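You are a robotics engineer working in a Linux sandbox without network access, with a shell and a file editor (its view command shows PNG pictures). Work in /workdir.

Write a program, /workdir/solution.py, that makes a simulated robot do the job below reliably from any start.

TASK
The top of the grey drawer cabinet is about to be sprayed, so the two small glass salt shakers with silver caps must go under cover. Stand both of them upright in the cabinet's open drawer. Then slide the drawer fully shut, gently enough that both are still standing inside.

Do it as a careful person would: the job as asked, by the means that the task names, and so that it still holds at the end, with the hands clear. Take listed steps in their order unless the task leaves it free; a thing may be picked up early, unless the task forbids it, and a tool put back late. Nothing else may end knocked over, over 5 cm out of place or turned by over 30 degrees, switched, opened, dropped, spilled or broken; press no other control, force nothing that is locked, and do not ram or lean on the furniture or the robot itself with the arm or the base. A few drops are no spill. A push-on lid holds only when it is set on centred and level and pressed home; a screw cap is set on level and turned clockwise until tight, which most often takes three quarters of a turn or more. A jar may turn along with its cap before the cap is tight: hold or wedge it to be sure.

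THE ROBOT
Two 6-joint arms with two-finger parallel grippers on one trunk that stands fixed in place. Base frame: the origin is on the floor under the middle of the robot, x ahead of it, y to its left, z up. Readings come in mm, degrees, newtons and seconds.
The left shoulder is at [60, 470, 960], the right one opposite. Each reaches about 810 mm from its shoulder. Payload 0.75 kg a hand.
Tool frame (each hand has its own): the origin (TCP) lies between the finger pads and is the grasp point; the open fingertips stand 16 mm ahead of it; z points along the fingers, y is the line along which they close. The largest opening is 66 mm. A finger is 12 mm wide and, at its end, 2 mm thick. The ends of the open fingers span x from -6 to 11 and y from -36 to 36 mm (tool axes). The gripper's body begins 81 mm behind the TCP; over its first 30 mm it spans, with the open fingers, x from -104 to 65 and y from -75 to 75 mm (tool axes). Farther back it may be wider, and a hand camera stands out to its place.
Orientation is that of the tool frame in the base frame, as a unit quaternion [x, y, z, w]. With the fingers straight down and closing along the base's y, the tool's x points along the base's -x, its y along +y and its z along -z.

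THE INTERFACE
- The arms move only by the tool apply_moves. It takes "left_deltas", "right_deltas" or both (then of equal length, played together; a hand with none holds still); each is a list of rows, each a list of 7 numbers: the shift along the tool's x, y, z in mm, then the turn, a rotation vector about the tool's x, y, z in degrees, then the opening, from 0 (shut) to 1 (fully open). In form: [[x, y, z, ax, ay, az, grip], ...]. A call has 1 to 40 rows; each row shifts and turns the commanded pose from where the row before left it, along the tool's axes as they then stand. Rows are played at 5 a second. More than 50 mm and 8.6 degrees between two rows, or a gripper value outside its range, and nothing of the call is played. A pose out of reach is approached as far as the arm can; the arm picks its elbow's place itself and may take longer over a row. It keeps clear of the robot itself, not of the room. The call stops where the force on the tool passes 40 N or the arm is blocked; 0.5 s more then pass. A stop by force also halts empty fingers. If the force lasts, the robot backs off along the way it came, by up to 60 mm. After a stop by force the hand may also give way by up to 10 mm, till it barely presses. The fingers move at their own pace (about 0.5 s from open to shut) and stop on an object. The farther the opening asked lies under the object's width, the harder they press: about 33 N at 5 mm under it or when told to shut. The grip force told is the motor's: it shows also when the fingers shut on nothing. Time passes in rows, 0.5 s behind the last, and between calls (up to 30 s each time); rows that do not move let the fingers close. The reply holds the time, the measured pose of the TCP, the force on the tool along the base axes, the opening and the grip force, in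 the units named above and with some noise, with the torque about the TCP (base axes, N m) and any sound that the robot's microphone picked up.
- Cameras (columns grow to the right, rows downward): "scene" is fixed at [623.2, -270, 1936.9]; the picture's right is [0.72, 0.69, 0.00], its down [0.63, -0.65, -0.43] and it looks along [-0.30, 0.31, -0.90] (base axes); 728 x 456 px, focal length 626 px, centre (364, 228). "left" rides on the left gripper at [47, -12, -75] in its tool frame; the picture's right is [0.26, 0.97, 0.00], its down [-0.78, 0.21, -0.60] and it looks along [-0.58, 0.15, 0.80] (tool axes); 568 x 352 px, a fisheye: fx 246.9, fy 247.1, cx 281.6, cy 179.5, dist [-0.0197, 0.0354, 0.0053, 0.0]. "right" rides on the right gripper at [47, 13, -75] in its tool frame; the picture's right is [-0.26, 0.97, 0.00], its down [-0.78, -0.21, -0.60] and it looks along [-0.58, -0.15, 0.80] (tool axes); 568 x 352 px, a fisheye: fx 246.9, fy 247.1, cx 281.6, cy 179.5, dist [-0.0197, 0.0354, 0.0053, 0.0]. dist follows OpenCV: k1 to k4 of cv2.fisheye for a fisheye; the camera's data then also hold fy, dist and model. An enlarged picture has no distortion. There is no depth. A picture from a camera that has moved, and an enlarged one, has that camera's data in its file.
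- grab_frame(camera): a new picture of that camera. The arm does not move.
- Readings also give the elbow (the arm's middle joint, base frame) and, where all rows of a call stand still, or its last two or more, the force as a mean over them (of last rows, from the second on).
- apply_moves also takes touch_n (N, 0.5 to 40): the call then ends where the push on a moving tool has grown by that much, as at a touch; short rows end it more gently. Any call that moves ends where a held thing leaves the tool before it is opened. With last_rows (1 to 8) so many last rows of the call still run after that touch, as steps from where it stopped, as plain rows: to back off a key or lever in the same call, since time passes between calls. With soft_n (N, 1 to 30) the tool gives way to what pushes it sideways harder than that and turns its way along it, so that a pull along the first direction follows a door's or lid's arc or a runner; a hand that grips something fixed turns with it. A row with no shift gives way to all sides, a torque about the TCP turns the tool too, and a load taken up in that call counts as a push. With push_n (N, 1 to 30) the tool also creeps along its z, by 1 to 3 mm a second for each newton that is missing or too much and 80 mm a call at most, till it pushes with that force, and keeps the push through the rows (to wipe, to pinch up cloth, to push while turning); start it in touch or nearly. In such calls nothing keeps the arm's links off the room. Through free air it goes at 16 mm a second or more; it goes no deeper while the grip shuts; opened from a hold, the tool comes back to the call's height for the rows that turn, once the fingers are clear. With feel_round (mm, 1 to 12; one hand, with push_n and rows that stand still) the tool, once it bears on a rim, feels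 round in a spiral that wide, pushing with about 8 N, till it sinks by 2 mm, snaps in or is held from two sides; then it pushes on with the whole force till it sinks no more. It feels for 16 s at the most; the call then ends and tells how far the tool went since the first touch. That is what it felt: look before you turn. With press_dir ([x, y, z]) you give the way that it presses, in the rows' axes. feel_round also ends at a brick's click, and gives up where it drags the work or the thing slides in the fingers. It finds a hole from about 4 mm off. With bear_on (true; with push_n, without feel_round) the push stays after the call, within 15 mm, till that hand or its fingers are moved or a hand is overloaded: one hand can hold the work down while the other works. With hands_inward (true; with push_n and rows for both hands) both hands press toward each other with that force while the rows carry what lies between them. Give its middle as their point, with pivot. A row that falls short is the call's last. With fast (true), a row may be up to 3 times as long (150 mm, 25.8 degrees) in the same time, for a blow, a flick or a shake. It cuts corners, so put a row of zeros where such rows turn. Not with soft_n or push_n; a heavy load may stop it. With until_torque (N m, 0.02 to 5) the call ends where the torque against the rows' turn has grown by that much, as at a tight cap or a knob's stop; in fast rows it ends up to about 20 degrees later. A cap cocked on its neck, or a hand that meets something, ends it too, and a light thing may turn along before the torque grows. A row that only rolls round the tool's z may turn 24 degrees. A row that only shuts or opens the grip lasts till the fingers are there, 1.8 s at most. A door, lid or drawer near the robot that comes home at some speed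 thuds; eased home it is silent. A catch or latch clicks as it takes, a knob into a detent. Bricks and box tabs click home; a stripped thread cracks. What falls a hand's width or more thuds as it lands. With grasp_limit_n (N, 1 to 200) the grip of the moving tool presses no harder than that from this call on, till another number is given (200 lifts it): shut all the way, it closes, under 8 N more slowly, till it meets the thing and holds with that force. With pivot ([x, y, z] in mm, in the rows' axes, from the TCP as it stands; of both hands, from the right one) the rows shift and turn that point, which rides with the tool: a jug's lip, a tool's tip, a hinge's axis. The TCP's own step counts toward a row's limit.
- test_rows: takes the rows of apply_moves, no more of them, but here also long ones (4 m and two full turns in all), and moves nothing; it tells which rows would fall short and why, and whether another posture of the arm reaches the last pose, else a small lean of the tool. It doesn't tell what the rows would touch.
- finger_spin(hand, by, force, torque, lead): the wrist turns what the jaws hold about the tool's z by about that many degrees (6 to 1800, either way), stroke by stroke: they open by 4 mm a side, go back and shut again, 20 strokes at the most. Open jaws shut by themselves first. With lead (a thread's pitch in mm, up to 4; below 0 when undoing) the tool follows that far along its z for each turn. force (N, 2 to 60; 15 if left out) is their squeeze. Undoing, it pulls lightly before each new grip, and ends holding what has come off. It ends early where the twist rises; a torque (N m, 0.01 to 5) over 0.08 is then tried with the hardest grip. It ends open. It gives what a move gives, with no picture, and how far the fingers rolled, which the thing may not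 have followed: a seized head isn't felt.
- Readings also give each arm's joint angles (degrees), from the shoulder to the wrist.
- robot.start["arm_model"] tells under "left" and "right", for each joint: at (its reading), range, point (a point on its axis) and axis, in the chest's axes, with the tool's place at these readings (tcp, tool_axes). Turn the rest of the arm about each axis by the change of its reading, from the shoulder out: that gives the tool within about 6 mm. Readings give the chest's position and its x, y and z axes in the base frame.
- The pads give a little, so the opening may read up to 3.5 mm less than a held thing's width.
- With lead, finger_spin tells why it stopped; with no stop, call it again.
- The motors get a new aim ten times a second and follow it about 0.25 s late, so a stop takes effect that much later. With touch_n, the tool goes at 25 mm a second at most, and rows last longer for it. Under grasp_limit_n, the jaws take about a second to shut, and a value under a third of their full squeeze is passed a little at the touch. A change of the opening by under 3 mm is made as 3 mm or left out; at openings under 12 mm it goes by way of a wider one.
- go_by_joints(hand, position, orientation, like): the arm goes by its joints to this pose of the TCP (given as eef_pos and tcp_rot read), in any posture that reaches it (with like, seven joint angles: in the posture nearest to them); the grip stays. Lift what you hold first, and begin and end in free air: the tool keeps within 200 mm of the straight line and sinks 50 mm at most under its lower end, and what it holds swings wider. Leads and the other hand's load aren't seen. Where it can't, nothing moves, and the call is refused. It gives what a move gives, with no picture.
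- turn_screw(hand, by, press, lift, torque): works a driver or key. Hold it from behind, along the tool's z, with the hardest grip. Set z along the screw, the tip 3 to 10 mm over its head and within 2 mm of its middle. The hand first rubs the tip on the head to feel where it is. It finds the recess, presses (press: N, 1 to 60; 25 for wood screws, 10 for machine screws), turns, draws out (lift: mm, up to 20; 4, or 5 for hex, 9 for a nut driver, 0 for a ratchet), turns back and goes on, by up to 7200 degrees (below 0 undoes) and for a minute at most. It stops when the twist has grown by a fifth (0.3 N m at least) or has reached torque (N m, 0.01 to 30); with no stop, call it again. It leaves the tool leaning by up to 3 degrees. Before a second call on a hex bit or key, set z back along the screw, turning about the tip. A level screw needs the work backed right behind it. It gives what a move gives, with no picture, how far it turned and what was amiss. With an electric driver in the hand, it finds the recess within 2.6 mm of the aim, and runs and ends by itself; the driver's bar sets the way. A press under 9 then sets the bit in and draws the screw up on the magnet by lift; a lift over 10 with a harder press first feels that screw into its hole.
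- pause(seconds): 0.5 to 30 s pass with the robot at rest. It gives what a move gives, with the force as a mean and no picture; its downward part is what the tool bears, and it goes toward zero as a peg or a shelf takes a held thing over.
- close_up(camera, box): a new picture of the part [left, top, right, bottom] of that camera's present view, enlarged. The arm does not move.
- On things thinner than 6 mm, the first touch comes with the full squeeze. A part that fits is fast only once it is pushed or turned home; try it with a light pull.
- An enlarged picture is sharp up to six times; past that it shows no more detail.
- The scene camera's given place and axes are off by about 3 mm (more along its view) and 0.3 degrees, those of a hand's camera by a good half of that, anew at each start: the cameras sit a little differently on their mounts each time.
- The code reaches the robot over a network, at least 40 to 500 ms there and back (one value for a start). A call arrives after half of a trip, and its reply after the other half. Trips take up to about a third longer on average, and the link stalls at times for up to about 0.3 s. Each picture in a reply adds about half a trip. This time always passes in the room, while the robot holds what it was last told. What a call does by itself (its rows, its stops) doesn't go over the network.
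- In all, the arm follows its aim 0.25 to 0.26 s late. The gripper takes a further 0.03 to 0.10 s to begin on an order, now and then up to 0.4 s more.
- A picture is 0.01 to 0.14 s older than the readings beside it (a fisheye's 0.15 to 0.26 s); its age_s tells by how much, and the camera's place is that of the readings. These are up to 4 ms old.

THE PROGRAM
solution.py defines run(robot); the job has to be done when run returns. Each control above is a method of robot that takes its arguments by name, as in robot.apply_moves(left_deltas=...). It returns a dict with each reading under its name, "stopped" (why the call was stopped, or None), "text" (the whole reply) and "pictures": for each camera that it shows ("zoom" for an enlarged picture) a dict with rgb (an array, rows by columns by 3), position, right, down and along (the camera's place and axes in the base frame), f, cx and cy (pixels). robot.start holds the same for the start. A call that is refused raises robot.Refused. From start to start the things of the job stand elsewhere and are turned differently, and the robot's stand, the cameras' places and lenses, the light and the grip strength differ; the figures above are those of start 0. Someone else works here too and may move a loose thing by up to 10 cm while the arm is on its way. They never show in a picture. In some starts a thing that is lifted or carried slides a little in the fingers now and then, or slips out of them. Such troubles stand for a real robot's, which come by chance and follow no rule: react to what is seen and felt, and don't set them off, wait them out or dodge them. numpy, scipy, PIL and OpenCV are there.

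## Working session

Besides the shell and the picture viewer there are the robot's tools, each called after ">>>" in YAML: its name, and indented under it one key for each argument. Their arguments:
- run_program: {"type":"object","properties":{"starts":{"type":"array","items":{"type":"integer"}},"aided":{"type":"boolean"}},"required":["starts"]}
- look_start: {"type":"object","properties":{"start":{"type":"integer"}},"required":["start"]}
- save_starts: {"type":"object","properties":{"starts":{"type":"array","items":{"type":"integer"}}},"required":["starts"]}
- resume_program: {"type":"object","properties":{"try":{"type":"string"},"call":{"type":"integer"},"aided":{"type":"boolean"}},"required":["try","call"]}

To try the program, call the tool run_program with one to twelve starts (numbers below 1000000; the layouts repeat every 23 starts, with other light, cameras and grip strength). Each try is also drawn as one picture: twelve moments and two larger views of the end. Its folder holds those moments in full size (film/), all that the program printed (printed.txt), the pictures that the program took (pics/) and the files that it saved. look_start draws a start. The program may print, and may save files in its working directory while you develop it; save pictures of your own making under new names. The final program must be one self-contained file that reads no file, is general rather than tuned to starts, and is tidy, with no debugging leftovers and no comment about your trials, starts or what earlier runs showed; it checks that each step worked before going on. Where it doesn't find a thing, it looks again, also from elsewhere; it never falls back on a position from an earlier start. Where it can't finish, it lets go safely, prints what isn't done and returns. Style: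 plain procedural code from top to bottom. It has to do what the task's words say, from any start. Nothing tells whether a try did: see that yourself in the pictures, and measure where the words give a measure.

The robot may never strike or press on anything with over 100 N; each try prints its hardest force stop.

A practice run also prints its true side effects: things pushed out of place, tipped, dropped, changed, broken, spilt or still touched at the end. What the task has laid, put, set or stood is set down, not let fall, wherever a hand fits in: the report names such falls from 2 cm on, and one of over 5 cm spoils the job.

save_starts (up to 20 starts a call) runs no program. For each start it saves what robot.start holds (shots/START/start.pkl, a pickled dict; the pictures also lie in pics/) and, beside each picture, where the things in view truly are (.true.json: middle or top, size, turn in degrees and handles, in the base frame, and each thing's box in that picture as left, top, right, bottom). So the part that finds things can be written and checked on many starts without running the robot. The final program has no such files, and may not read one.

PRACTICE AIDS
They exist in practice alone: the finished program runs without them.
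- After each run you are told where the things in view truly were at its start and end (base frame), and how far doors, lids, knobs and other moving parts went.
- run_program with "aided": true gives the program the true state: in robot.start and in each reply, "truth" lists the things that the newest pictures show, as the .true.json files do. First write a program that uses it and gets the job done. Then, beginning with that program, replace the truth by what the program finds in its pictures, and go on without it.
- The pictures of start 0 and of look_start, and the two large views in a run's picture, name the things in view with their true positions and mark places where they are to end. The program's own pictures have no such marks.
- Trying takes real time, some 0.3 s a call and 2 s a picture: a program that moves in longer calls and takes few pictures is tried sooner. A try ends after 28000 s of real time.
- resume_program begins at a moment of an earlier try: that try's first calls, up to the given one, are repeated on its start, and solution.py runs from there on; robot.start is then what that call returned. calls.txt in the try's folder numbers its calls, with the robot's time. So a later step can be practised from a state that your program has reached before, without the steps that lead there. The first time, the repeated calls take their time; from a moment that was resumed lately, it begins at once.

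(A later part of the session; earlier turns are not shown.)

```bash
cd /workdir; mkdir -p v; python3 -c "
import cv2,numpy as np
for k in range(4):
    ims=[]
    for i in range(k*6,k*6+6):
        im=cv2.imread(f'shots/{i}/pics/000_scene.png'); cv2.putText(im,str(i),(5,25),0,1,(0,255,255),2); ims.append(im)
    cv2.imwrite(f'v/m{k}.png',np.vstack([np.hstack(ims[j:j+2]) for j in (0,2,4)]))
"
```

```text
(no output)
```

View /workdir/v/m0.png

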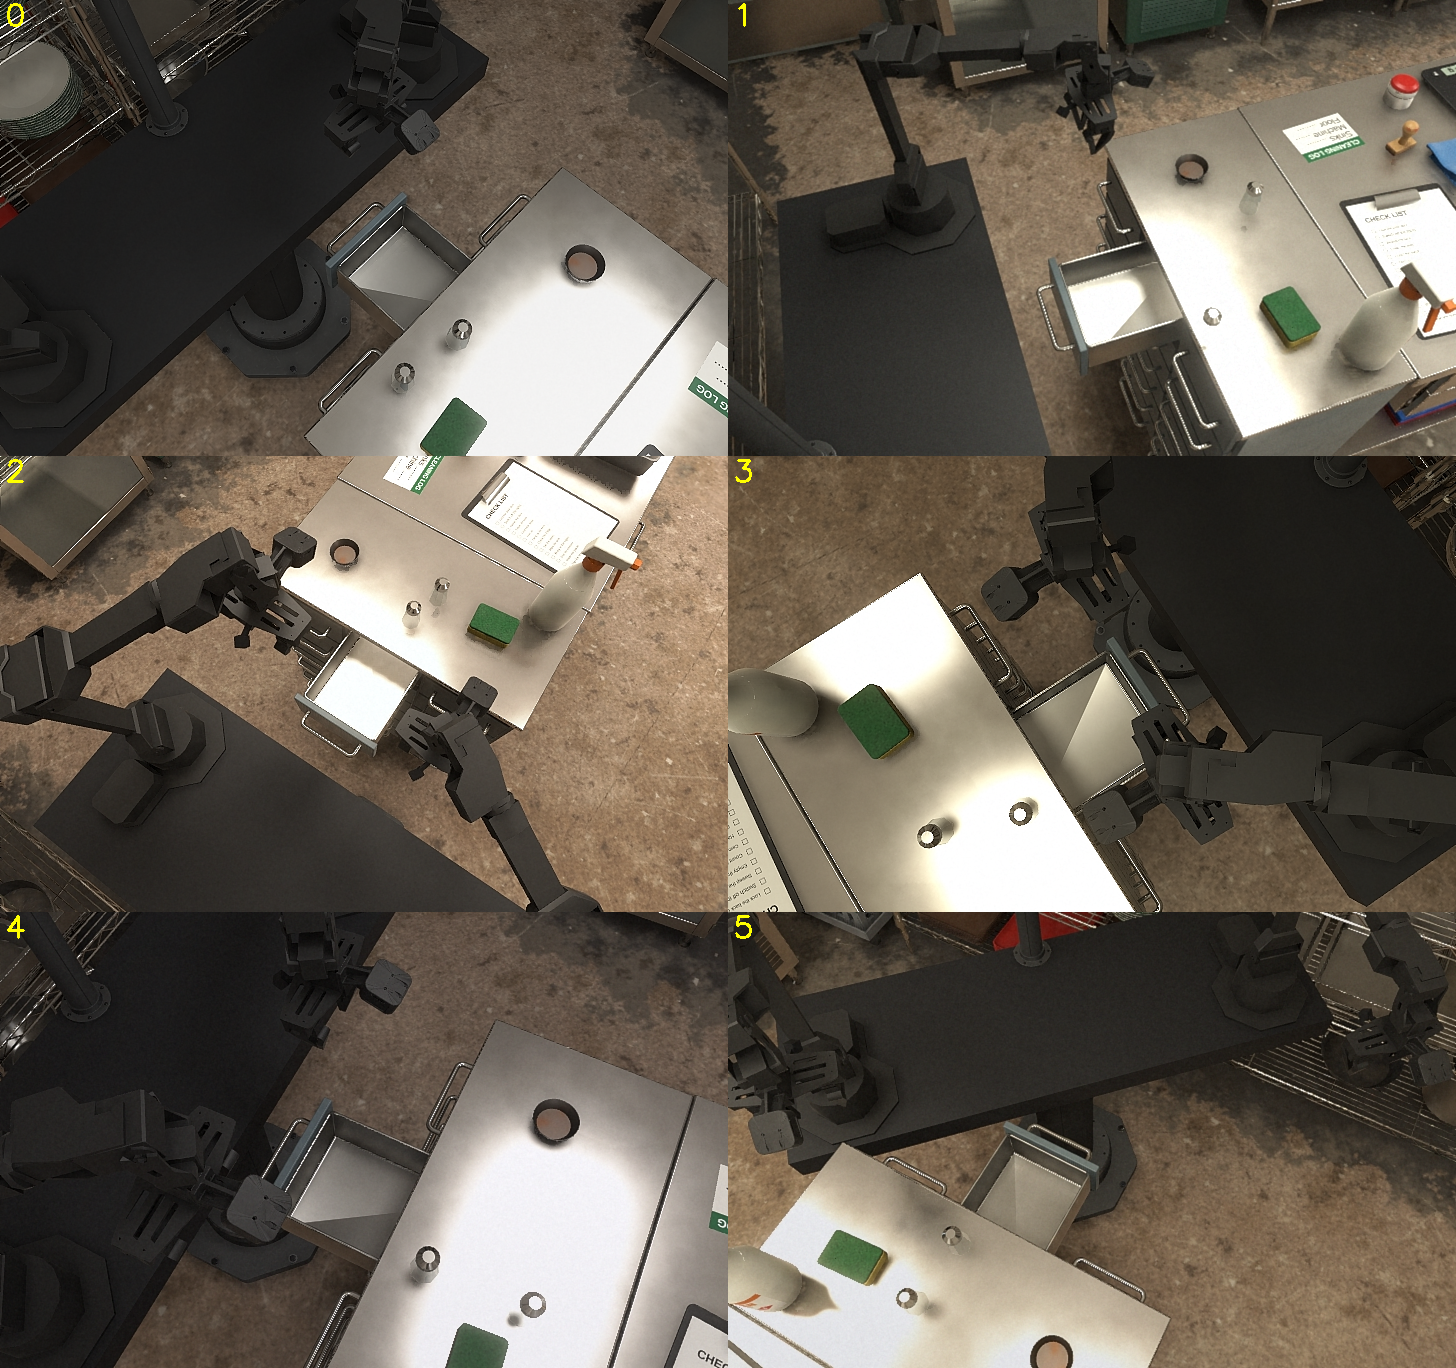

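View /workdir/v/m1.png

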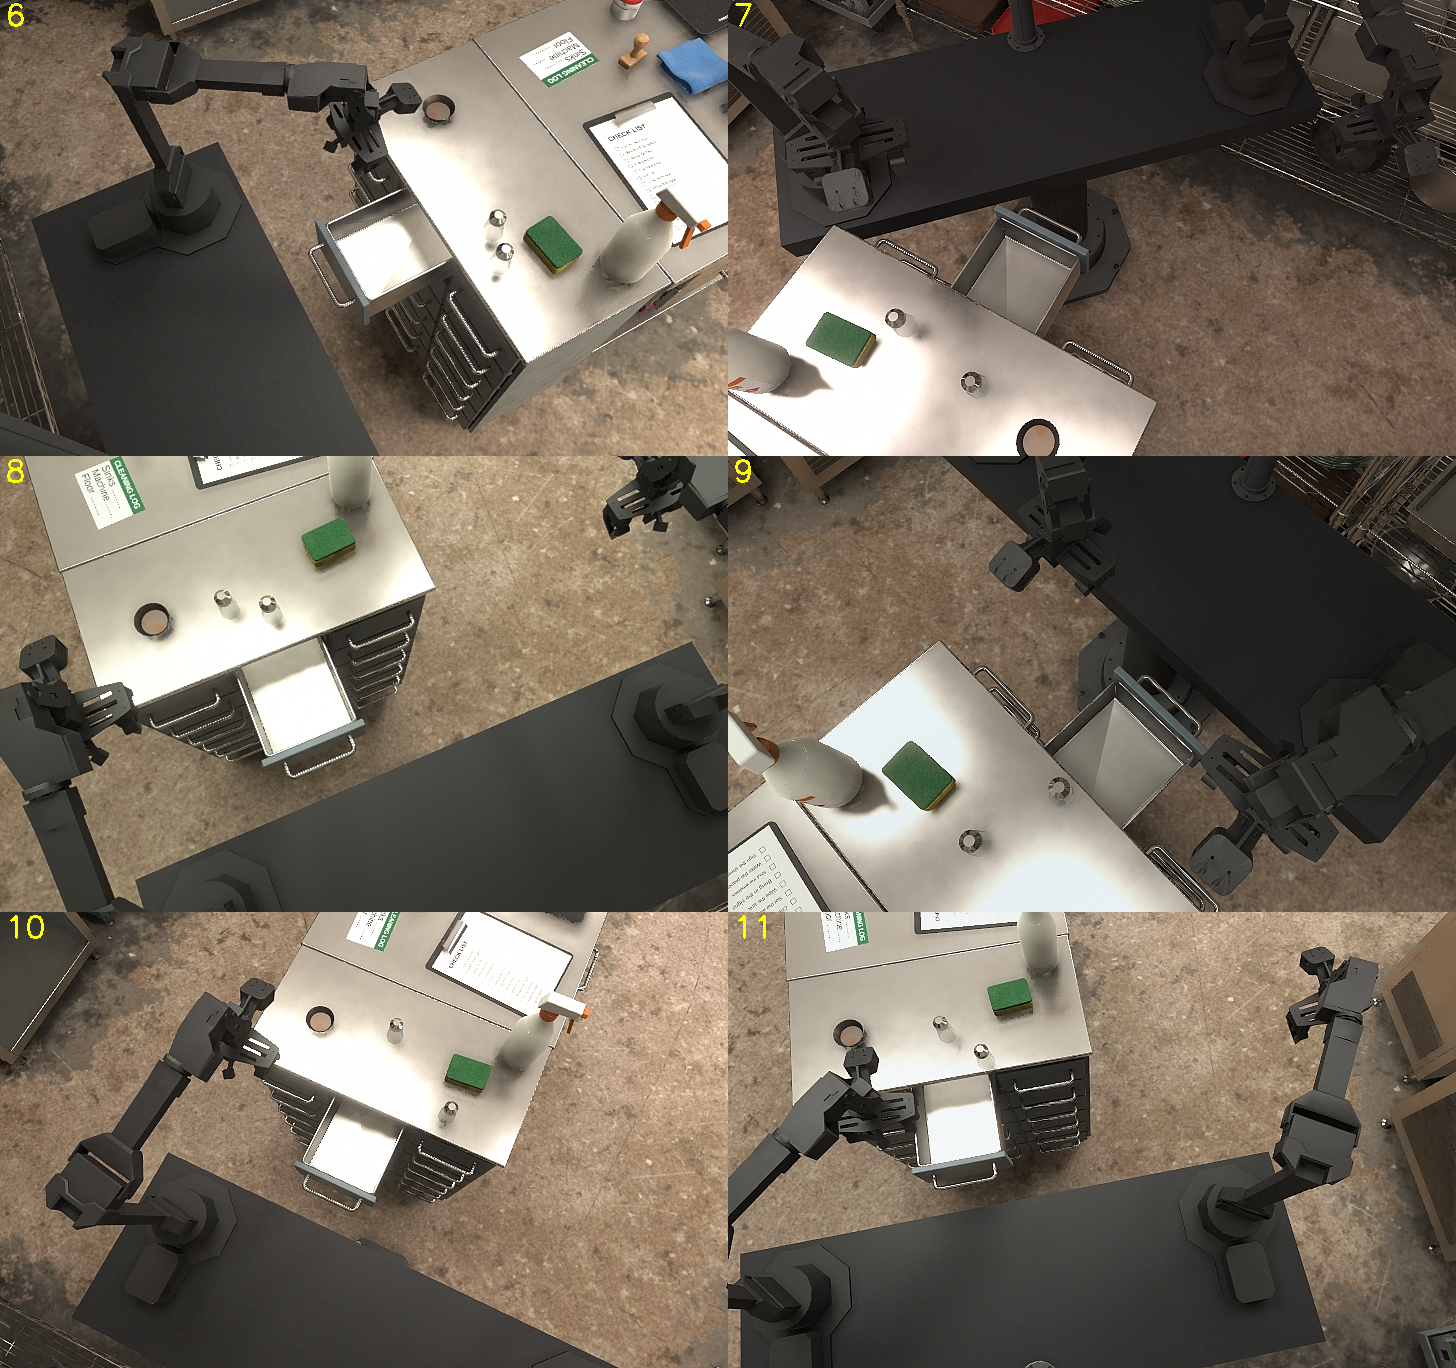

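```bash
cd /workdir; python3 -c "
import json,pickle,numpy as np
for i in range(40):
    d=json.load(open(f'shots/{i}/pics/000_scene.true.json'))['things']
    s=pickle.load(open(f'shots/{i}/start.pkl','rb'))
    dr=[t for t in d if t['name']=='tart tins drawer'][0]
    ins=[t for t in d if t['name']=='tart tins drawer inside'][0]
    a=-np.array(dr['axis'][:2]); a/=np.linalg.norm(a); b=np.array([-a[1],a[0]]); h=np.array(dr['handles'][0][:2])
    sh=[t['centre'][:2] for t in d if t['name']=='salt shaker']
    print(i,dr['handles'][0],ins['yaw'],dr['now'],sh,[(round((p-h)@a),round((p-h)@b)) for p in sh],np.round(s['pictures']['scene']['position']),round(s['pictures']['scene']['f']),np.round(s['left_eef_pos']),np.round(s['right_eef_pos']),np.round(s['chest position'])[2])
" | sed 's/\.0//g'
```

```text
0 [240, 100, 820] -90 200 [[526, -72], [545, 44]] [(286, -172), (305, -56)] [ 623. -270. 1937.] 626 [ 260.  129. 1112.] [ 356. -684. 1076.] 960
1 [240, 150, 820] -90 200 [[494, -7], [691, 223]] [(254, -157), (451, 73)] [ 141. -419. 1908.] 626 [ 392.  349. 1083.] [ 385. -634. 1041.] 960
2 [240, 200, 820] -90 200 [[558, 180], [640, 158]] [(318, -20), (400, -42)] [ 133.   30. 1771.] 429 [ 290.  302. 1170.] [ 290.  -12. 1053.] 960
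3 [240, 150, 820] -90 200 [[528, 195], [647, 153]] [(288, 45), (407, 3)] [ 409.  183. 1808.] 615 [ 334.  253. 1056.] [ 290.   -2. 1053.] 960
4 [240, -100, 820] -90 200 [[533, -189], [674, -184]] [(293, -89), (434, -84)] [ 544. -401. 1758.] 626 [ 288.   34. 1054.] [ 299. -293. 1130.] 960
5 [276, -64, 820] -135 200 [[536, -385], [457, -296]] [(411, -43), (292, -36)] [ 754. -142. 1875.] 560 [ 396.  470. 1036.] [ 275. -417. 1148.] 960
6 [240, 200, 820] -90 200 [[533, 36], [560, 100]] [(293, -164), (320, -100)] [  81. -279. 1974.] 626 [ 359.  286. 1056.] [ 391. -621. 1042.] 960
7 [276, -64, 820] -135 200 [[436, -366], [573, -266]] [(327, -100), (353, 67)] [ 735. -111. 1830.] 532 [ 396.  470. 1037.] [ 279. -312. 1147.] 960
8 [240, 200, 820] -90 200 [[541, 180], [585, 254]] [(301, -20), (345, 54)] [ 105.  164. 1882.] 533 [ 354.  454. 1138.] [ 396. -469. 1037.] 960
9 [240, 200, 820] -90 200 [[641, 158], [501, 191]] [(401, -42), (261, -9)] [ 550.  304. 1770.] 557 [ 365.  378. 1101.] [ 289.  -21. 1053.] 960
10 [240, 200, 820] -90 200 [[526, 25], [661, 218]] [(286, -175), (421, 18)] [ 151.   70. 1930.] 460 [ 383.  416. 1119.] [ 395. -611. 1045.] 960
11 [240, 100, 820] -90 200 [[492, -1], [577, 79]] [(252, -101), (337, -21)] [ -10. -152. 1930.] 485 [ 312.  168. 1055.] [ 365. -668. 1041.] 960
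12 [276, -64, 820] -135 200 [[533, -397], [453, -259]] [(417, -54), (263, -13)] [ 507. -116. 1936.] 626 [ 397.  471. 1105.] [ 298. -381. 1109.] 960
13 [240, 250, 820] -90 200 [[506, 39], [644, 229]] [(266, -211), (404, -21)] [ 446.    7. 1915.] 626 [ 356.  392. 1125.] [ 396. -470. 1037.] 960
14 [240, 100, 820] -90 200 [[554, -125], [640, 143]] [(314, -225), (400, 43)] [ 593. -344. 1922.] 626 [ 360.  214. 1056.] [ 358. -679. 1048.] 960
15 [276, -64, 820] -135 200 [[488, -238], [470, -382]] [(273, 27), (362, -88)] [ 640. -182. 1874.] 526 [ 396.  470. 1080.] [ 293. -372. 1086.] 960
16 [290, 200, 820] -90 200 [[554, 16], [540, 146]] [(264, -184), (250, -54)] [ 423.  -61. 2002.] 626 [ 370.  268. 1056.] [ 390. -624. 1040.] 960
17 [276, -64, 820] -135 200 [[479, -346], [619, -318]] [(343, -56), (422, 63)] [ 643.  -76. 1912.] 626 [ 396.  470. 1036.] [ 344. -461. 1146.] 960
18 [276, -64, 820] -135 200 [[469, -245], [473, -374]] [(264, 8), (359, -80)] [ 318. -114. 1894.] 626 [ 396.  470. 1092.] [ 305. -326. 1097.] 960
19 [240, 250, 820] -90 200 [[510, 157], [568, 231]] [(270, -93), (328, -19)] [ 344.  130. 1912.] 626 [ 301.  433. 1080.] [ 396. -470. 1036.] 960
20 [276, -64, 820] -135 200 [[499, -261], [610, -235]] [(297, 18), (357, 115)] [ 662.   -0. 1884.] 536 [ 397.  470. 1089.] [ 344. -436. 1094.] 960
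21 [240, 200, 820] -90 200 [[496, 153], [652, 260]] [(256, -47), (412, 60)] [  24. -221. 1868.] 485 [ 331.  324. 1107.] [ 396. -470. 1037.] 960
22 [276, -64, 820] -135 200 [[512, -372], [601, -344]] [(385, -51), (428, 32)] [  67.   -2. 1871.] 495 [ 396.  470. 1036.] [ 335. -430. 1174.] 960
23 [240, 100, 820] -90 200 [[526, -72], [545, 44]] [(286, -172), (305, -56)] [  -5. -183. 1952.] 538 [ 320.  151. 1055.] [ 356. -683. 1078.] 960
24 [240, 150, 820] -90 200 [[494, -7], [691, 223]] [(254, -157), (451, 73)] [ 135. -183. 1955.] 438 [ 354.  324. 1081.] [ 385. -634. 1040.] 960
25 [240, 200, 820] -90 200 [[558, 180], [640, 158]] [(318, -20), (400, -42)] [  32.   18. 1736.] 419 [ 293.  299. 1170.] [ 289.  -22. 1053.] 960
26 [240, 150, 820] -90 200 [[528, 195], [647, 153]] [(288, 45), (407, 3)] [ 771.   83. 2081.] 626 [ 334.  254. 1111.] [ 290.  -24. 1078.] 960
27 [240, -100, 820] -90 200 [[533, -189], [674, -184]] [(293, -89), (434, -84)] [ 657. -206. 1767.] 429 [ 287.   41. 1054.] [ 281. -216. 1154.] 960
28 [276, -64, 820] -135 200 [[536, -385], [457, -296]] [(411, -43), (292, -36)] [ 721.   56. 1893.] 528 [ 396.  470. 1080.] [ 242. -371. 1084.] 960
29 [240, 200, 820] -90 200 [[533, 36], [560, 100]] [(293, -164), (320, -100)] [  80.  164. 1776.] 421 [ 402.  350. 1103.] [ 285.  -51. 1054.] 960
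30 [276, -64, 820] -135 200 [[436, -366], [573, -266]] [(327, -100), (353, 67)] [ 298.  -66. 1888.] 483 [ 396.  470. 1036.] [ 357. -372. 1142.] 960
31 [240, 200, 820] -90 200 [[541, 180], [585, 254]] [(301, -20), (345, 54)] [ 311.  348. 1772.] 626 [ 358.  406. 1091.] [ 289.  -18. 1054.] 960
32 [240, 200, 820] -90 200 [[641, 158], [501, 191]] [(401, -42), (261, -9)] [ 444. -209. 1887.] 626 [ 334.  344. 1125.] [ 396. -469. 1037.] 960
33 [240, 200, 820] -90 200 [[526, 25], [661, 218]] [(286, -175), (421, 18)] [ 556. -429. 1918.] 626 [ 331.  257. 1090.] [ 395. -611. 1044.] 960
34 [240, 100, 820] -90 200 [[492, -1], [577, 79]] [(252, -101), (337, -21)] [ 355. -395. 1970.] 626 [ 311.  170. 1115.] [ 365. -668. 1041.] 960
35 [276, -64, 820] -135 200 [[533, -397], [453, -259]] [(417, -54), (263, -13)] [ 135.  232. 1981.] 379 [ 396.  471. 1036.] [ 147. -724. 1142.] 960
36 [240, 250, 820] -90 200 [[506, 39], [644, 229]] [(266, -211), (404, -21)] [ 644. -242. 1848.] 626 [ 341.  391. 1159.] [ 396. -470. 1037.] 960
37 [240, 100, 820] -90 200 [[554, -125], [640, 143]] [(314, -225), (400, 43)] [ 597. -461. 1913.] 626 [ 303.  184. 1092.] [ 358. -679. 1042.] 960
38 [276, -64, 820] -135 200 [[488, -238], [470, -382]] [(273, 27), (362, -88)] [ 716.  179. 1852.] 549 [ 397.  470. 1100.] [ 330. -402. 1105.] 960
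39 [290, 200, 820] -90 200 [[554, 16], [540, 146]] [(264, -184), (250, -54)] [ 658.   -5. 1925.] 626 [ 397.  352. 1084.] [ 389. -624. 1040.] 960
```

View /workdir/v/m2.png

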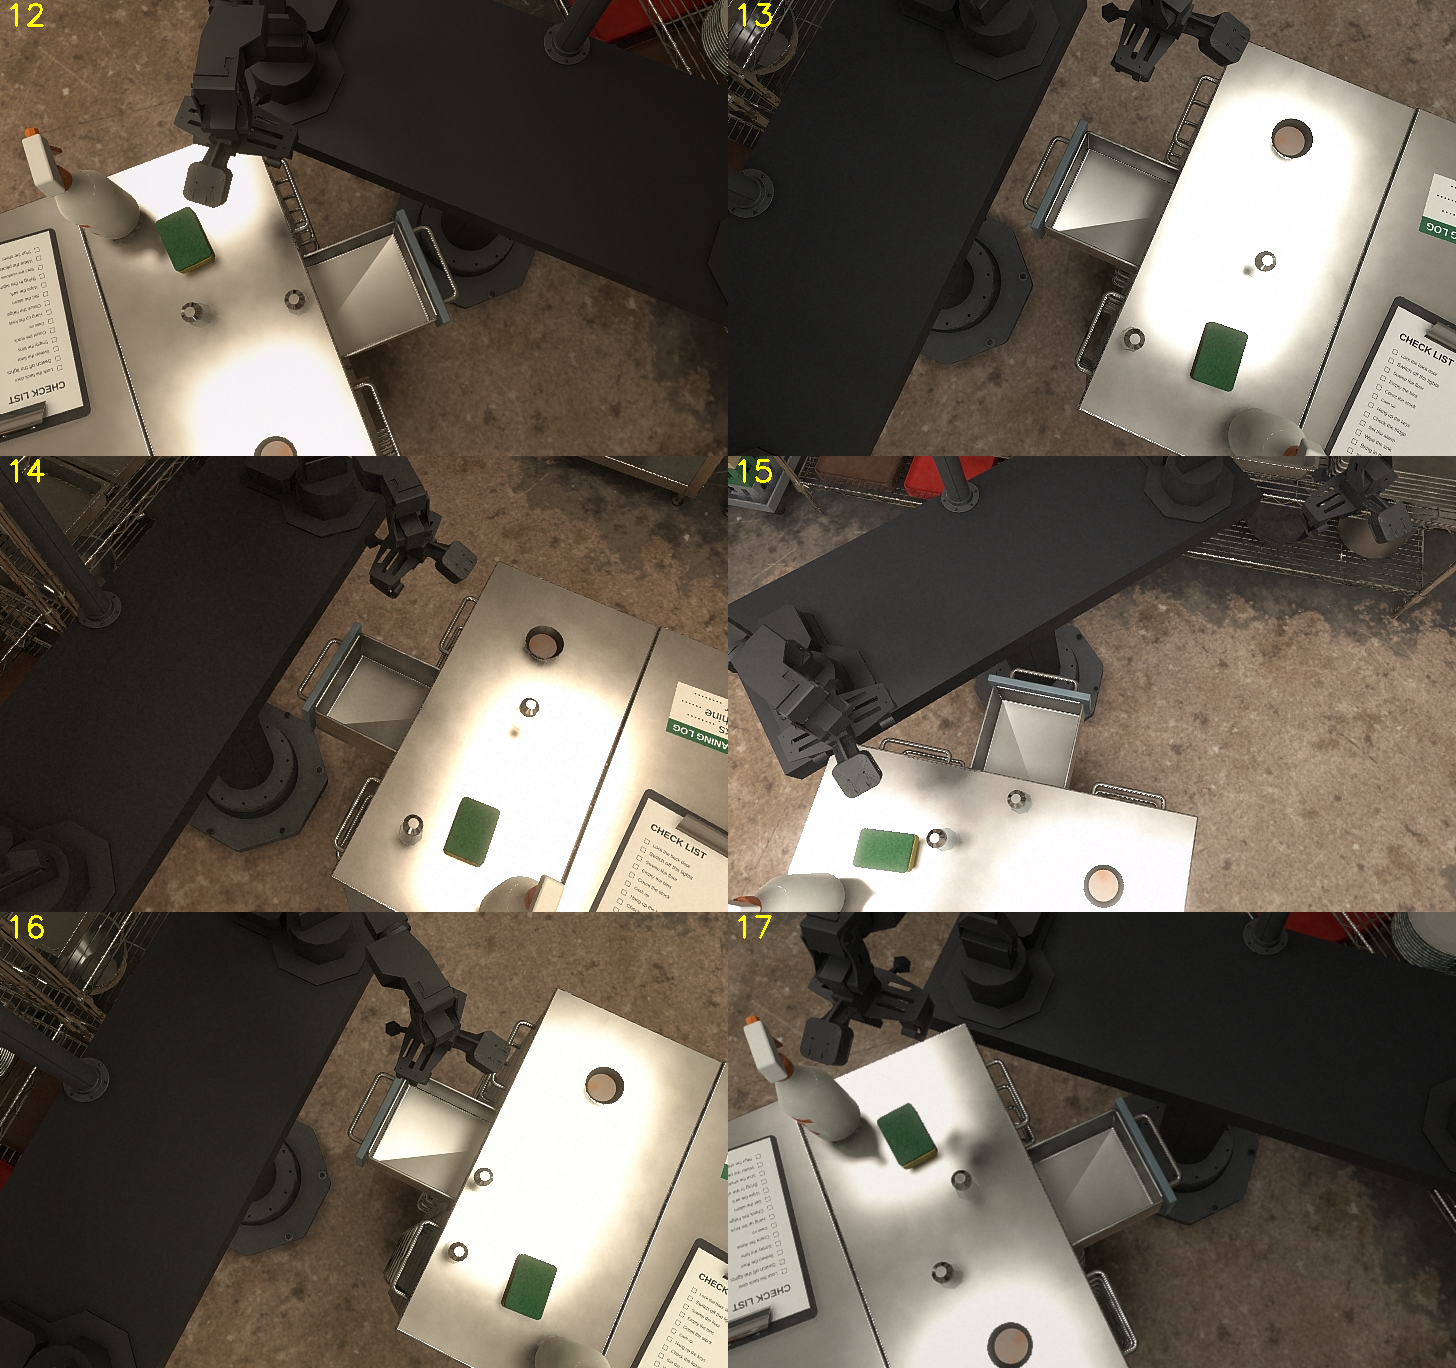

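```bash
cd /workdir; python3 -c "
import json,pickle,numpy as np
names={}
for i in range(40):
  for c in ('scene','left','right'):
    d=json.load(open(f'shots/{i}/pics/000_{c}.true.json'))['things']
    dr=[t for t in d if t['name']=='tart tins drawer'][0]
    a=-np.array(dr['axis'][:2]); a/=np.linalg.norm(a); b=np.array([-a[1],a[0]]); h=np.array(dr['handles'][0][:2])
    for t in d:
        if t['name']=='salt shaker': continue
        p=np.array(t.get('centre',t.get('top')))
        names.setdefault(t['name'],set()).add((round((p[:2]-h)@a/3)*3,round((p[:2]-h)@b/3)*3,p[2].item(),str(t.get('size'))))
for n,v in names.items(): print(n,list(v)[:3])
import cv2
ims=[cv2.imread(f'shots/{i}/pics/000_{c}.png') for i,c in [(0,'left'),(2,'left'),(3,'left'),(4,'right'),(5,'right'),(11,'left')]]
cv2.imwrite('v/h.png',np.vstack([np.hstack(ims[j:j+2]) for j in (0,2,4)]))
"
```

```text
tart tins drawer inside [(192, 0, 764.0, '[176.0, 265.0]')]
tart tins drawer [(138, 0, 796.0, 'None')]
tart tin [(378, 198, 910.0, '[64.0, 67.0, 19.0]'), (381, 198, 910.0, '[64.0, 67.0, 19.0]')]
nozzles drawer [(339, 219, 796.0, 'None')]
dariole mold [(315, -177, 791.0, '[56.0, 59.0, 55.0]'), (312, -264, 791.0, '[56.0, 59.0, 55.0]')]
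sponge [(399, -180, 916.0, 'None')]
dariole molds drawer [(339, -219, 796.0, 'None')]
descaler spray trigger [(501, -318, 1102.0, 'None')]
descaler spray bottle [(501, -279, 1028.0, '[105.0, 86.0, 256.0]')]
napkin rings drawer [(339, 0, 675.0, 'None')]
egg cups drawer [(339, -219, 675.0, 'None')]
pourers drawer [(339, 219, 675.0, 'None')]
```

View /workdir/v/h.png

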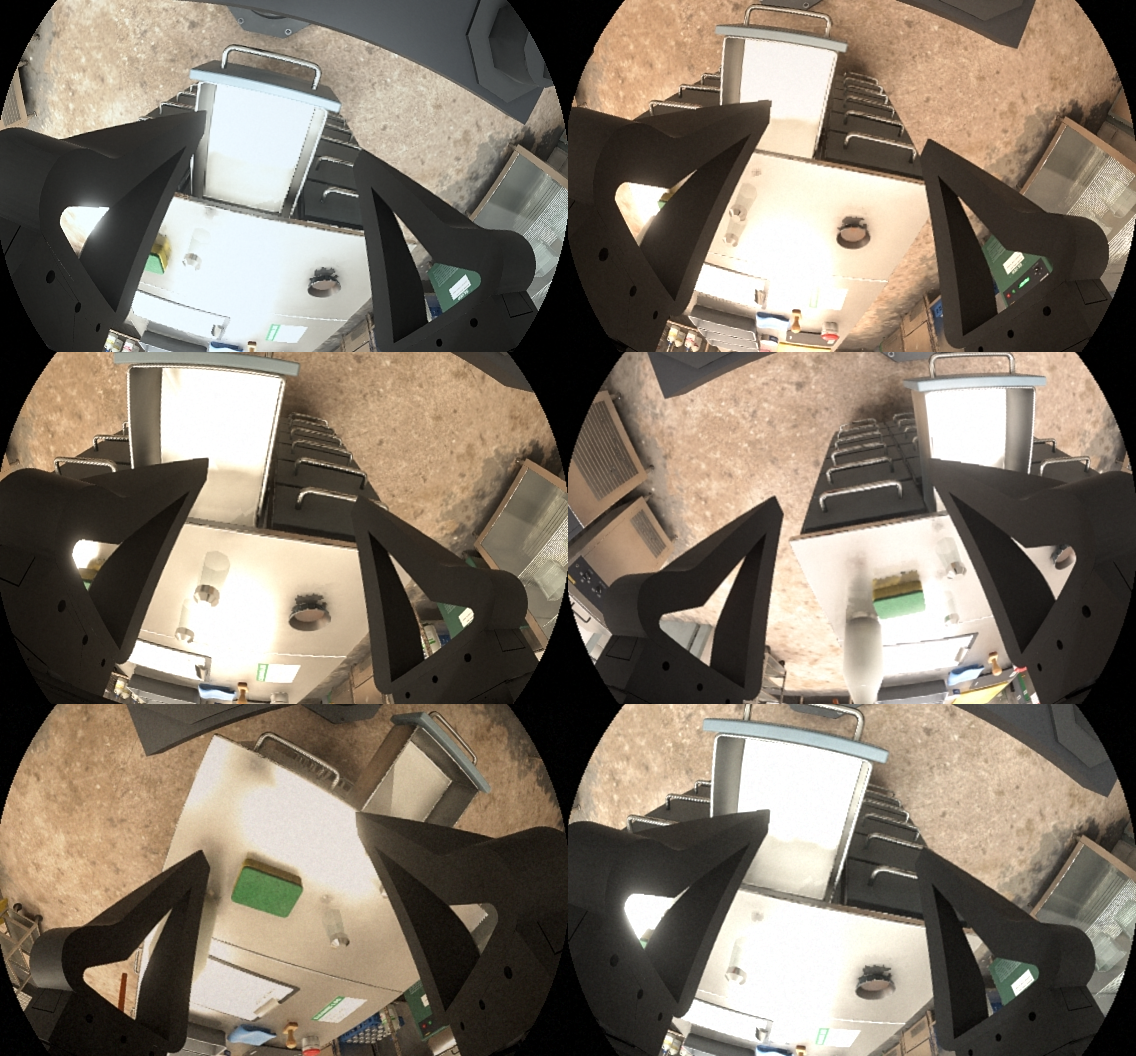

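```bash
cd /workdir; cat > solution.py <<'EOF'
import numpy as np, pickle
from scipy.spatial.transform import Rotation as Rot

def pose(r, h):
    return np.array(r[h+'_eef_pos'], float), Rot.from_quat(r[h+'_tcp_rot']).as_matrix()

def rows_to(p0, R0, p1, R1, grip, step=30, ang=6):
    rv = Rot.from_matrix(R0.T@R1).as_rotvec()
    n = int(max(1, np.ceil(np.linalg.norm(p1-p0)/step), np.ceil(np.degrees(np.linalg.norm(rv))/ang)))
    rows=[]; R=R0
    for i in range(n):
        rows.append([*(R.T@(p1-p0)/n), *np.degrees(rv/n), grip])
        R = R@Rot.from_rotvec(rv/n).as_matrix()
    return [[float(v) for v in r] for r in rows]

def run(robot):
    log=[]
    r = robot.start
    print(r.keys())
    T = r['truth']
    print(T)
    things = T['things'] if isinstance(T, dict) and 'things' in T else T
    for box in ([380,300,500,400],[310,180,490,350],[440,312,480,355]):
        z = robot.close_up(camera='scene', box=box)
        print(z['text']); print({k:(v.shape if k=='rgb' else v) for k,v in z['pictures']['zoom'].items()})
        log.append(z)
    D = np.diag([-1.,1,-1])
    p,R = pose(r,'left')
    for tgt in ([400,100,1120],[500,44,1100],[545,44,1060],[545,44,1020],[545,44,1100],[340,100,1050]):
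        tgt=np.array(tgt,float)
        r = robot.apply_moves(left_deltas=rows_to(p,R,tgt,D,1.0))
        p,R = tgt,D
        q,Q = pose(r,'left')
        print(tgt, q, np.degrees(Rot.from_matrix(Q@D.T).as_rotvec()).round(1), r['t'], r['left_contact_force'], list(r['pictures']))
        log.append(r)
        r = robot.pause(seconds=1)
        q,Q = pose(r,'left')
        print('   ', q, np.degrees(Rot.from_matrix(Q@D.T).as_rotvec()).round(1), r['t'], r['left_contact_force'])
        r = robot.grab_frame(camera='left'); log.append(r)
    print(r['text'])
    print(robot.test_rows(left_deltas=[[-500,0,0,0,0,0,1]]))
    pickle.dump(log,open('log.pkl','wb'))
EOF
```

```text
(no output)
```

>>> run_program:
  starts: [0]
  aided: true

```text
start 0: the program ran to its end; ended at 21 s after 22 calls; force stops 0; side effects: none; picture: runs/003_start0/film.png
truly, at the start (base frame, mm): salt shaker middle [526.0, -72.0, 936.0], turned 65.0 degrees; tart tins drawer inside top [433.0, 100.0, 764.0], turned -90.0 degrees; salt shaker middle [545.0, 44.0, 936.0], turned -139.0 degrees; tart tins drawer middle [378.0, 100.0, 796.0], slid to 200.0 (shut 0.0, open 228.0)
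truly, at the end (base frame, mm): salt shaker middle [526.0, -72.0, 936.0], turned 65.0 degrees; tart tins drawer inside top [433.0, 100.0, 764.0], turned -90.0 degrees; salt shaker middle [545.0, 44.0, 936.0], turned -139.0 degrees; tart tins drawer middle [378.0, 100.0, 796.0], slid to 200.0 (shut 0.0, open 228.0)
truly, parts that move: tart tins drawer slides from 0 (shut) to 228 (open) mm: 200 at the start, 200 to 200 on the way, 200 at the end; nozzles drawer slides from 0 (shut) to 228 (open) mm: 0 at the start, 0 to 0 on the way, 0 at the end; dariole molds drawer slides from 0 (shut) to 228 (open) mm: 0 at the start, 0 to 0 on the way, 0 at the end; napkin rings drawer slides from 0 (shut) to 228 (open) mm: 0 at the start, 0 to 0 on the way, 0 at the end
 17.4, 'cy': -328.3, 'age_s': 0.117, 'rgb': (456, 728, 3)}
2.68 times; it has an f, cx and cy of its own
{'position': array([ 623.2, -270. , 1936.9]), 'right': array([0.7207, 0.6933, 0.    ]), 'down': array([ 0.6269, -0.6517, -0.4269]), 'along': array([-0.2959,  0.3076, -0.9043]), 'f': 1680.3, 'cx': 267.4, 'cy': 128.8, 'age_s': 0.081, 'rgb': (456, 728, 3)}
10.61 times; it has an f, cx and cy of its own
{'position': array([ 623.2, -270. , 1936.9]), 'right': array([0.7207, 0.6933, 0.    ]), 'down': array([ 0.6269, -0.6517, -0.4269]), 'along': array([-0.2959,  0.3076, -0.9043]), 'f': 6643.0, 'cx': -654.0, 'cy': -890.8, 'age_s': 0.121, 'rgb': (456, 728, 3)}
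[ 400.  100. 1120.] [ 383.4  104.5 1123.5] [-0.8 -0.5  0. ] 2.4 [-3.0, 3.1, 0.4] []
    [ 383.4  104.5 1122.7] [-0.6 -0.3  0. ] 4.0 [-2.3, 1.9, 0.7]
[ 500.   44. 1100.] [ 384.5  103.9 1119.4] [-0.3 -0.2  0. ] 5.2 [-5.0, 4.8, -1.6] []
    [ 384.7  103.9 1119.6] [-0.3 -0.2  0. ] 6.8 [-4.4, 4.3, -1.0]
[ 545.   44. 1060.] [ 404.8  106.1 1100.6] [-0.2 -0.1  0.1] 8.1 [-3.2, 1.6, 1.3] []
    [ 406.4  104.9 1098.3] [-0.2  0.   0.1] 9.8 [-1.0, -0.4, 2.5]
[ 545.   44. 1020.] [ 408.9  102.1 1039. ] [1.5 1.5 0. ] 11.2 [21.7, -21.3, 9.0] []
    [ 408.7  101.8 1040. ] [1.4 1.3 0. ] 12.8 [13.2, -13.6, 3.9]
[ 545.   44. 1100.] [ 406.5  104.1 1099.2] [-0.5 -0.3  0.1] 14.2 [-4.9, 5.3, -2.2] []
    [ 406.1  104.4 1099.5] [-0.5 -0.2  0.1] 15.8 [-3.3, 4.7, -0.2]
[ 340.  100. 1050.] [ 202.1  157.2 1042.4] [0.8 0.2 0. ] 18.6 [6.6, -14.1, 5.9] []
    [ 201.2  157.9 1041.8] [ 0.8  0.2 -0.1] 20.3 [7.3, -13.4, 5.2]
taken
{'stopped': None, 'text': 'left hand would fall short: row 1 (row 1: the arm is stretched; short by 208.0 mm and 0.0 degrees; no clear posture reaches the last pose from here)', 'left hand would fall short': 'row 1 (row 1: the arm is stretched; short by 208.0 mm and 0.0 degrees; no clear posture reaches the last pose from here)', 'truth': [{'name': 'salt shaker', 'centre': [526.0, -72.0, 936.0], 'size': [40.0, 40.0, 73.0], 'yaw': 65.0, 'tilt': 0, 'foot_top_z': [900.0, 973.0]}, {'name': 'tart tins drawer inside', 'top': [433.0, 100.0, 764.0], 'size': [176.0, 265.0], 'yaw': -90.0}, {'name': 'salt shaker', 'centre': [545.0, 44.0, 936.0], 'size': [40.0, 40.0, 73.0], 'yaw': -139.0, 'tilt': 0, 'foot_top_z': [900.0, 973.0]}, {'name': 'tart tins drawer', 'centre': [378.0, 100.0, 796.0], 'handles': [[240.0, 100.0, 820.0]], 'moves': 'slides', 'axis': [-1.0, 0.0, 0.0], 'now': 200.0, 'shut_open':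 [0.0, 228.0]}], 'pictures': {}}
```

```bash
cd /workdir; ls runs/003_start0 runs/003_start0/pics | head -40; cat runs/003_start0/calls.txt | head -8; python3 -c "
import pickle,cv2,numpy as np
L=pickle.load(open('runs/003_start0/log.pkl','rb'))
ims=[L[i]['pictures']['zoom']['rgb'][...,::-1] for i in range(3)]
h=L[10]['pictures']['left']['rgb'][...,::-1]
ims.append(cv2.resize(h,(728,456)))
cv2.imwrite('v/a.png',np.vstack([np.hstack(ims[:2]),np.hstack(ims[2:])]))
"
```

```text
runs/003_start0:
calls.txt
film
film.png
log.pkl
pics
printed.txt
solution.py

runs/003_start0/pics:
000_left.json
000_left.png
000_right.json
000_right.png
000_scene.json
000_scene.png
001_zoom.json
001_zoom.png
002_zoom.json
002_zoom.png
003_zoom.json
003_zoom.png
006_left.json
006_left.png
010_left.json
010_left.png
013_left.json
013_left.png
017_left.json
017_left.png
020_left.json
020_left.png
024_left.json
024_left.png
1 0.1 s close_up
2 0.3 s close_up
3 0.6 s close_up
4 2.4 s apply_moves
5 4.0 s pause
6 4.2 s grab_frame
7 5.2 s apply_moves
8 6.8 s pause
```

View /workdir/v/a.png

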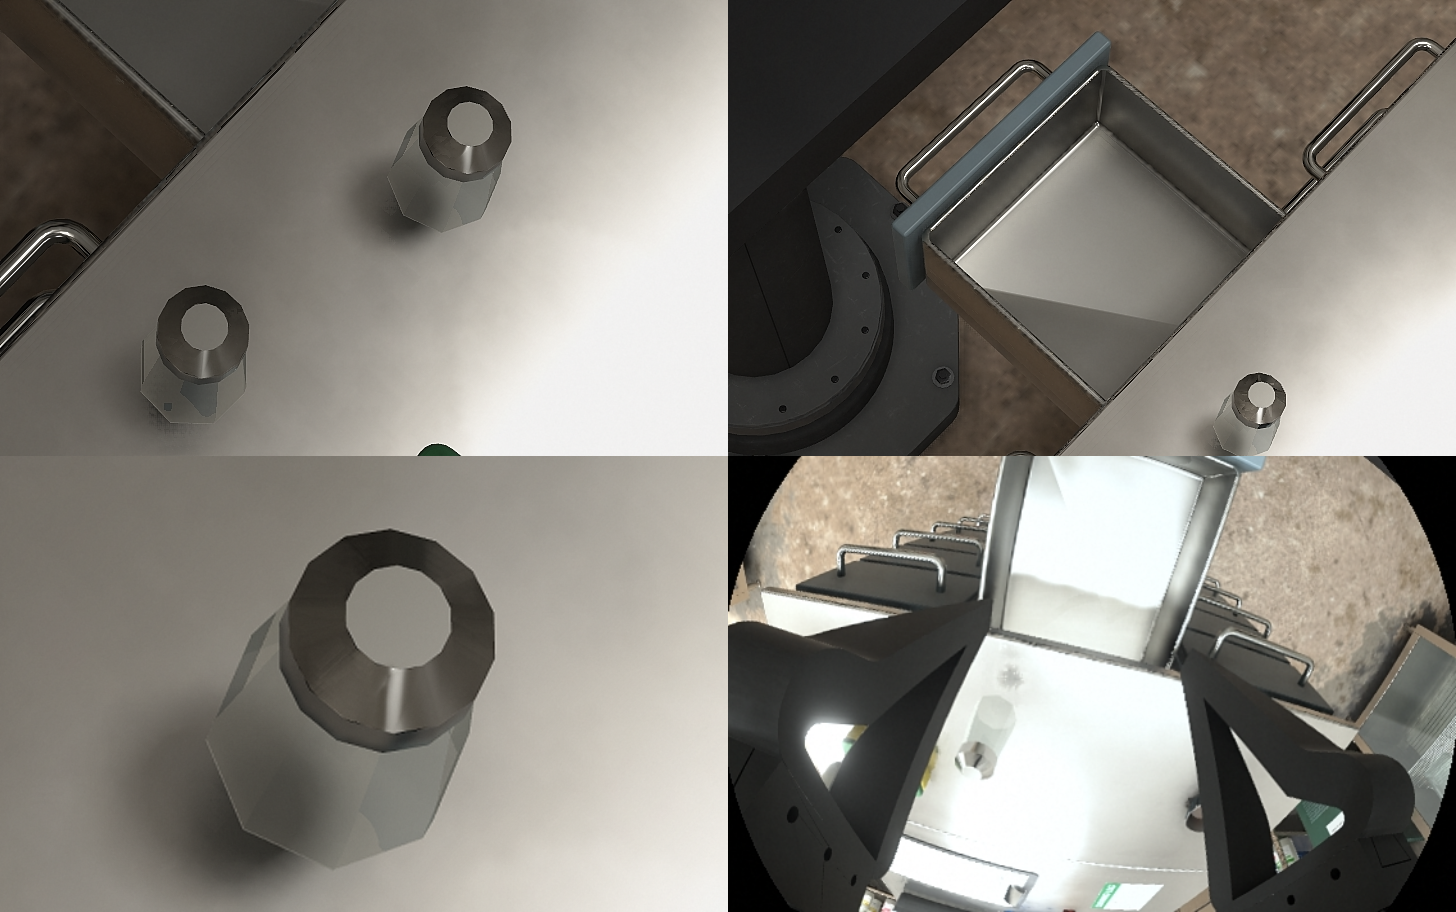

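```bash
cd /workdir; cat > dev.py <<'EOF'
import numpy as np, pickle, json, cv2
def truth(i):
    d=json.load(open(f'/workdir/shots/{i}/pics/000_scene.true.json'))['things']
    return tr(d)
def tr(d):
    dr=[t for t in d if t['name']=='tart tins drawer'][0]
    a=-np.array(dr['axis']); a/=np.linalg.norm(a); b=np.array([-a[1],a[0],0]); h=np.array(dr['handles'][0]); h[2]=0
    h=h-a*(200-dr['now'])
    return h,np.array([a,b,[0,0,1.]]).T,[np.array(t['centre']) for t in d if t['name']=='salt shaker']
def start(i): return pickle.load(open(f'/workdir/shots/{i}/start.pkl','rb'))
def proj(c,P):
    Q=(np.asarray(P,float)-c['position'])@np.array([c['right'],c['down'],c['along']]).T
    if c.get('model')=='fisheye':
        r=np.hypot(Q[...,0],Q[...,1])+1e-9; t=np.arctan2(r,Q[...,2]); k=c['dist']
        s=t*(1+k[0]*t**2+k[1]*t**4+k[2]*t**6+k[3]*t**8)/r
    else: s=1/Q[...,2]
    return np.stack([c['cx']+c['f']*s*Q[...,0],c['cy']+c.get('fy',c['f'])*s*Q[...,1]],-1)
def ray(c,uv):
    d=np.array([(uv[0]-c['cx'])/c['f'],(uv[1]-c['cy'])/c.get('fy',c['f']),1.])
    d=d@np.array([c['right'],c['down'],c['along']]); return d/np.linalg.norm(d)
def grid(ims,n,name,scale=1):
    ims=[cv2.resize(i,None,fx=scale,fy=scale,interpolation=cv2.INTER_AREA if scale<1 else cv2.INTER_CUBIC) for i in ims]
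    H=max(i.shape[0] for i in ims); W=max(i.shape[1] for i in ims)
    ims=[np.pad(i if i.ndim==3 else np.dstack([i]*3),((0,H-i.shape[0]),(0,W-i.shape[1]),(0,0))) for i in ims]
    while len(ims)%n: ims.append(np.zeros_like(ims[0]))
    cv2.imwrite(name,np.vstack([np.hstack(ims[j:j+n]) for j in range(0,len(ims),n)])[...,::-1])
EOF
cat > solution.py <<'EOF'
import numpy as np, pickle, sys
sys.path.insert(0,'/workdir')
from scipy.spatial.transform import Rotation as Rot

def proj(c,P):
    Q=(np.asarray(P,float)-c['position'])@np.array([c['right'],c['down'],c['along']]).T
    s=1/Q[...,2]
    return np.stack([c['cx']+c['f']*s*Q[...,0],c['cy']+c.get('fy',c['f'])*s*Q[...,1]],-1)

def run(robot):
    log=[]
    r = robot.start
    c=r['pictures']['scene']
    T=r['truth']
    dr=[t for t in T if t['name']=='tart tins drawer'][0]
    uv=proj(c,np.array(dr['centre'])+np.array(dr['axis'])*10)
    s=c['f']/626*85
    log.append(robot.close_up(camera='scene', box=[int(uv[0]-s),int(uv[1]-s),int(uv[0]+s),int(uv[1]+s)]))
    for t in T:
        if t['name']=='salt shaker':
            uv=proj(c,t['centre'])
            log.append(robot.close_up(camera='scene', box=[int(uv[0]-36),int(uv[1]-23),int(uv[0]+36),int(uv[1]+23)]))
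    pickle.dump(log,open('log.pkl','wb'))
EOF
```

```text
(no output)
```

>>> run_program:
  starts: [1,8,21]
  aided: true

```text
start 1: the program ran to its end; ended at 1 s after 3 calls; force stops 0; side effects: none; picture: runs/004_start1/film.png
truly, at the start (base frame, mm): salt shaker middle [494.0, -7.0, 936.0], turned -38.0 degrees; tart tins drawer inside top [433.0, 150.0, 764.0], turned -90.0 degrees; salt shaker middle [691.0, 223.0, 936.0], turned 151.0 degrees; tart tins drawer middle [378.0, 150.0, 796.0], slid to 200.0 (shut 0.0, open 228.0); tart tin middle [620.0, 347.0, 910.0], turned -91.0 degrees; nozzles drawer middle [578.0, 369.0, 796.0], slid to 0.0 (shut 0.0, open 228.0)
truly, at the end (base frame, mm): salt shaker middle [494.0, -7.0, 936.0], turned -38.0 degrees; tart tins drawer inside top [433.0, 150.0, 764.0], turned -90.0 degrees; salt shaker middle [691.0, 223.0, 936.0], turned 151.0 degrees; tart tins drawer middle [378.0, 150.0, 796.0], slid to 200.0 (shut 0.0, open 228.0); tart tin middle [620.0, 347.0, 910.0], turned -91.0 degrees; nozzles drawer middle [578.0, 369.0, 796.0], slid to 0.0 (shut 0.0, open 228.0)
truly, parts that move: tart tins drawer slides from 0 (shut) to 228 (open) mm: 200 at the start, 200 to 200 on the way, 200 at the end; nozzles drawer slides from 0 (shut) to 228 (open) mm: 0 at the start, 0 to 0 on the way, 0 at the end

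start 8: the program ran to its end; ended at 1 s after 3 calls; force stops 0; side effects: none; picture: runs/004_start8/film.png
truly, at the start (base frame, mm): salt shaker middle [541.0, 180.0, 936.0], turned 23.0 degrees; tart tins drawer inside top [432.0, 200.0, 764.0], turned -90.0 degrees; salt shaker middle [585.0, 254.0, 936.0], turned 24.0 degrees; tart tins drawer middle [378.0, 200.0, 796.0], slid to 200.0 (shut 0.0, open 228.0); tart tin middle [619.0, 397.0, 910.0], turned -91.0 degrees; nozzles drawer middle [578.0, 419.0, 796.0], slid to 0.0 (shut 0.0, open 228.0)
truly, at the end (base frame, mm): salt shaker middle [541.0, 180.0, 936.0], turned 23.0 degrees; tart tins drawer inside top [432.0, 200.0, 764.0], turned -90.0 degrees; salt shaker middle [585.0, 254.0, 936.0], turned 24.0 degrees; tart tins drawer middle [378.0, 200.0, 796.0], slid to 200.0 (shut 0.0, open 228.0); tart tin middle [619.0, 397.0, 910.0], turned -91.0 degrees; nozzles drawer middle [578.0, 419.0, 796.0], slid to 0.0 (shut 0.0, open 228.0)
truly, parts that move: tart tins drawer slides from 0 (shut) to 228 (open) mm: 200 at the start, 200 to 200 on the way, 200 at the end; nozzles drawer slides from 0 (shut) to 228 (open) mm: 0 at the start, 0 to 0 on the way, 0 at the end

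start 21: the program ran to its end; ended at 0 s after 3 calls; force stops 0; side effects: none; picture: runs/004_start21/film.png
truly, at the start (base frame, mm): salt shaker middle [496.0, 153.0, 936.0], turned 125.0 degrees; tart tins drawer inside top [432.0, 200.0, 764.0], turned -90.0 degrees; salt shaker middle [652.0, 260.0, 936.0], turned 81.0 degrees; tart tins drawer middle [378.0, 200.0, 796.0], slid to 200.0 (shut 0.0, open 228.0); tart tin middle [619.0, 397.0, 910.0], turned -91.0 degrees; nozzles drawer middle [578.0, 419.0, 796.0], slid to 0.0 (shut 0.0, open 228.0)
truly, at the end (base frame, mm): salt shaker middle [496.0, 153.0, 936.0], turned 125.0 degrees; tart tins drawer inside top [432.0, 200.0, 764.0], turned -90.0 degrees; salt shaker middle [652.0, 260.0, 936.0], turned 81.0 degrees; tart tins drawer middle [378.0, 200.0, 796.0], slid to 200.0 (shut 0.0, open 228.0); tart tin middle [619.0, 397.0, 910.0], turned -91.0 degrees; nozzles drawer middle [578.0, 419.0, 796.0], slid to 0.0 (shut 0.0, open 228.0)
truly, parts that move: tart tins drawer slides from 0 (shut) to 228 (open) mm: 200 at the start, 200 to 200 on the way, 200 at the end; nozzles drawer slides from 0 (shut) to 228 (open) mm: 0 at the start, 0 to 0 on the way, 0 at the end
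```

```bash
cd /workdir; python3 -c "
from dev import *
ims=[]
for i in (1,8,21):
    L=pickle.load(open(f'runs/004_start{i}/log.pkl','rb'))
    ims.append(L[0]['pictures']['zoom']['rgb'])
a=L[1]['pictures']['zoom']['rgb'];b=L[2]['pictures']['zoom']['rgb']
ims.append(np.hstack([a[:,182:546],b[:,182:546]]))
grid(ims,2,'v/a.png')
"
```

```text
(no output)
```

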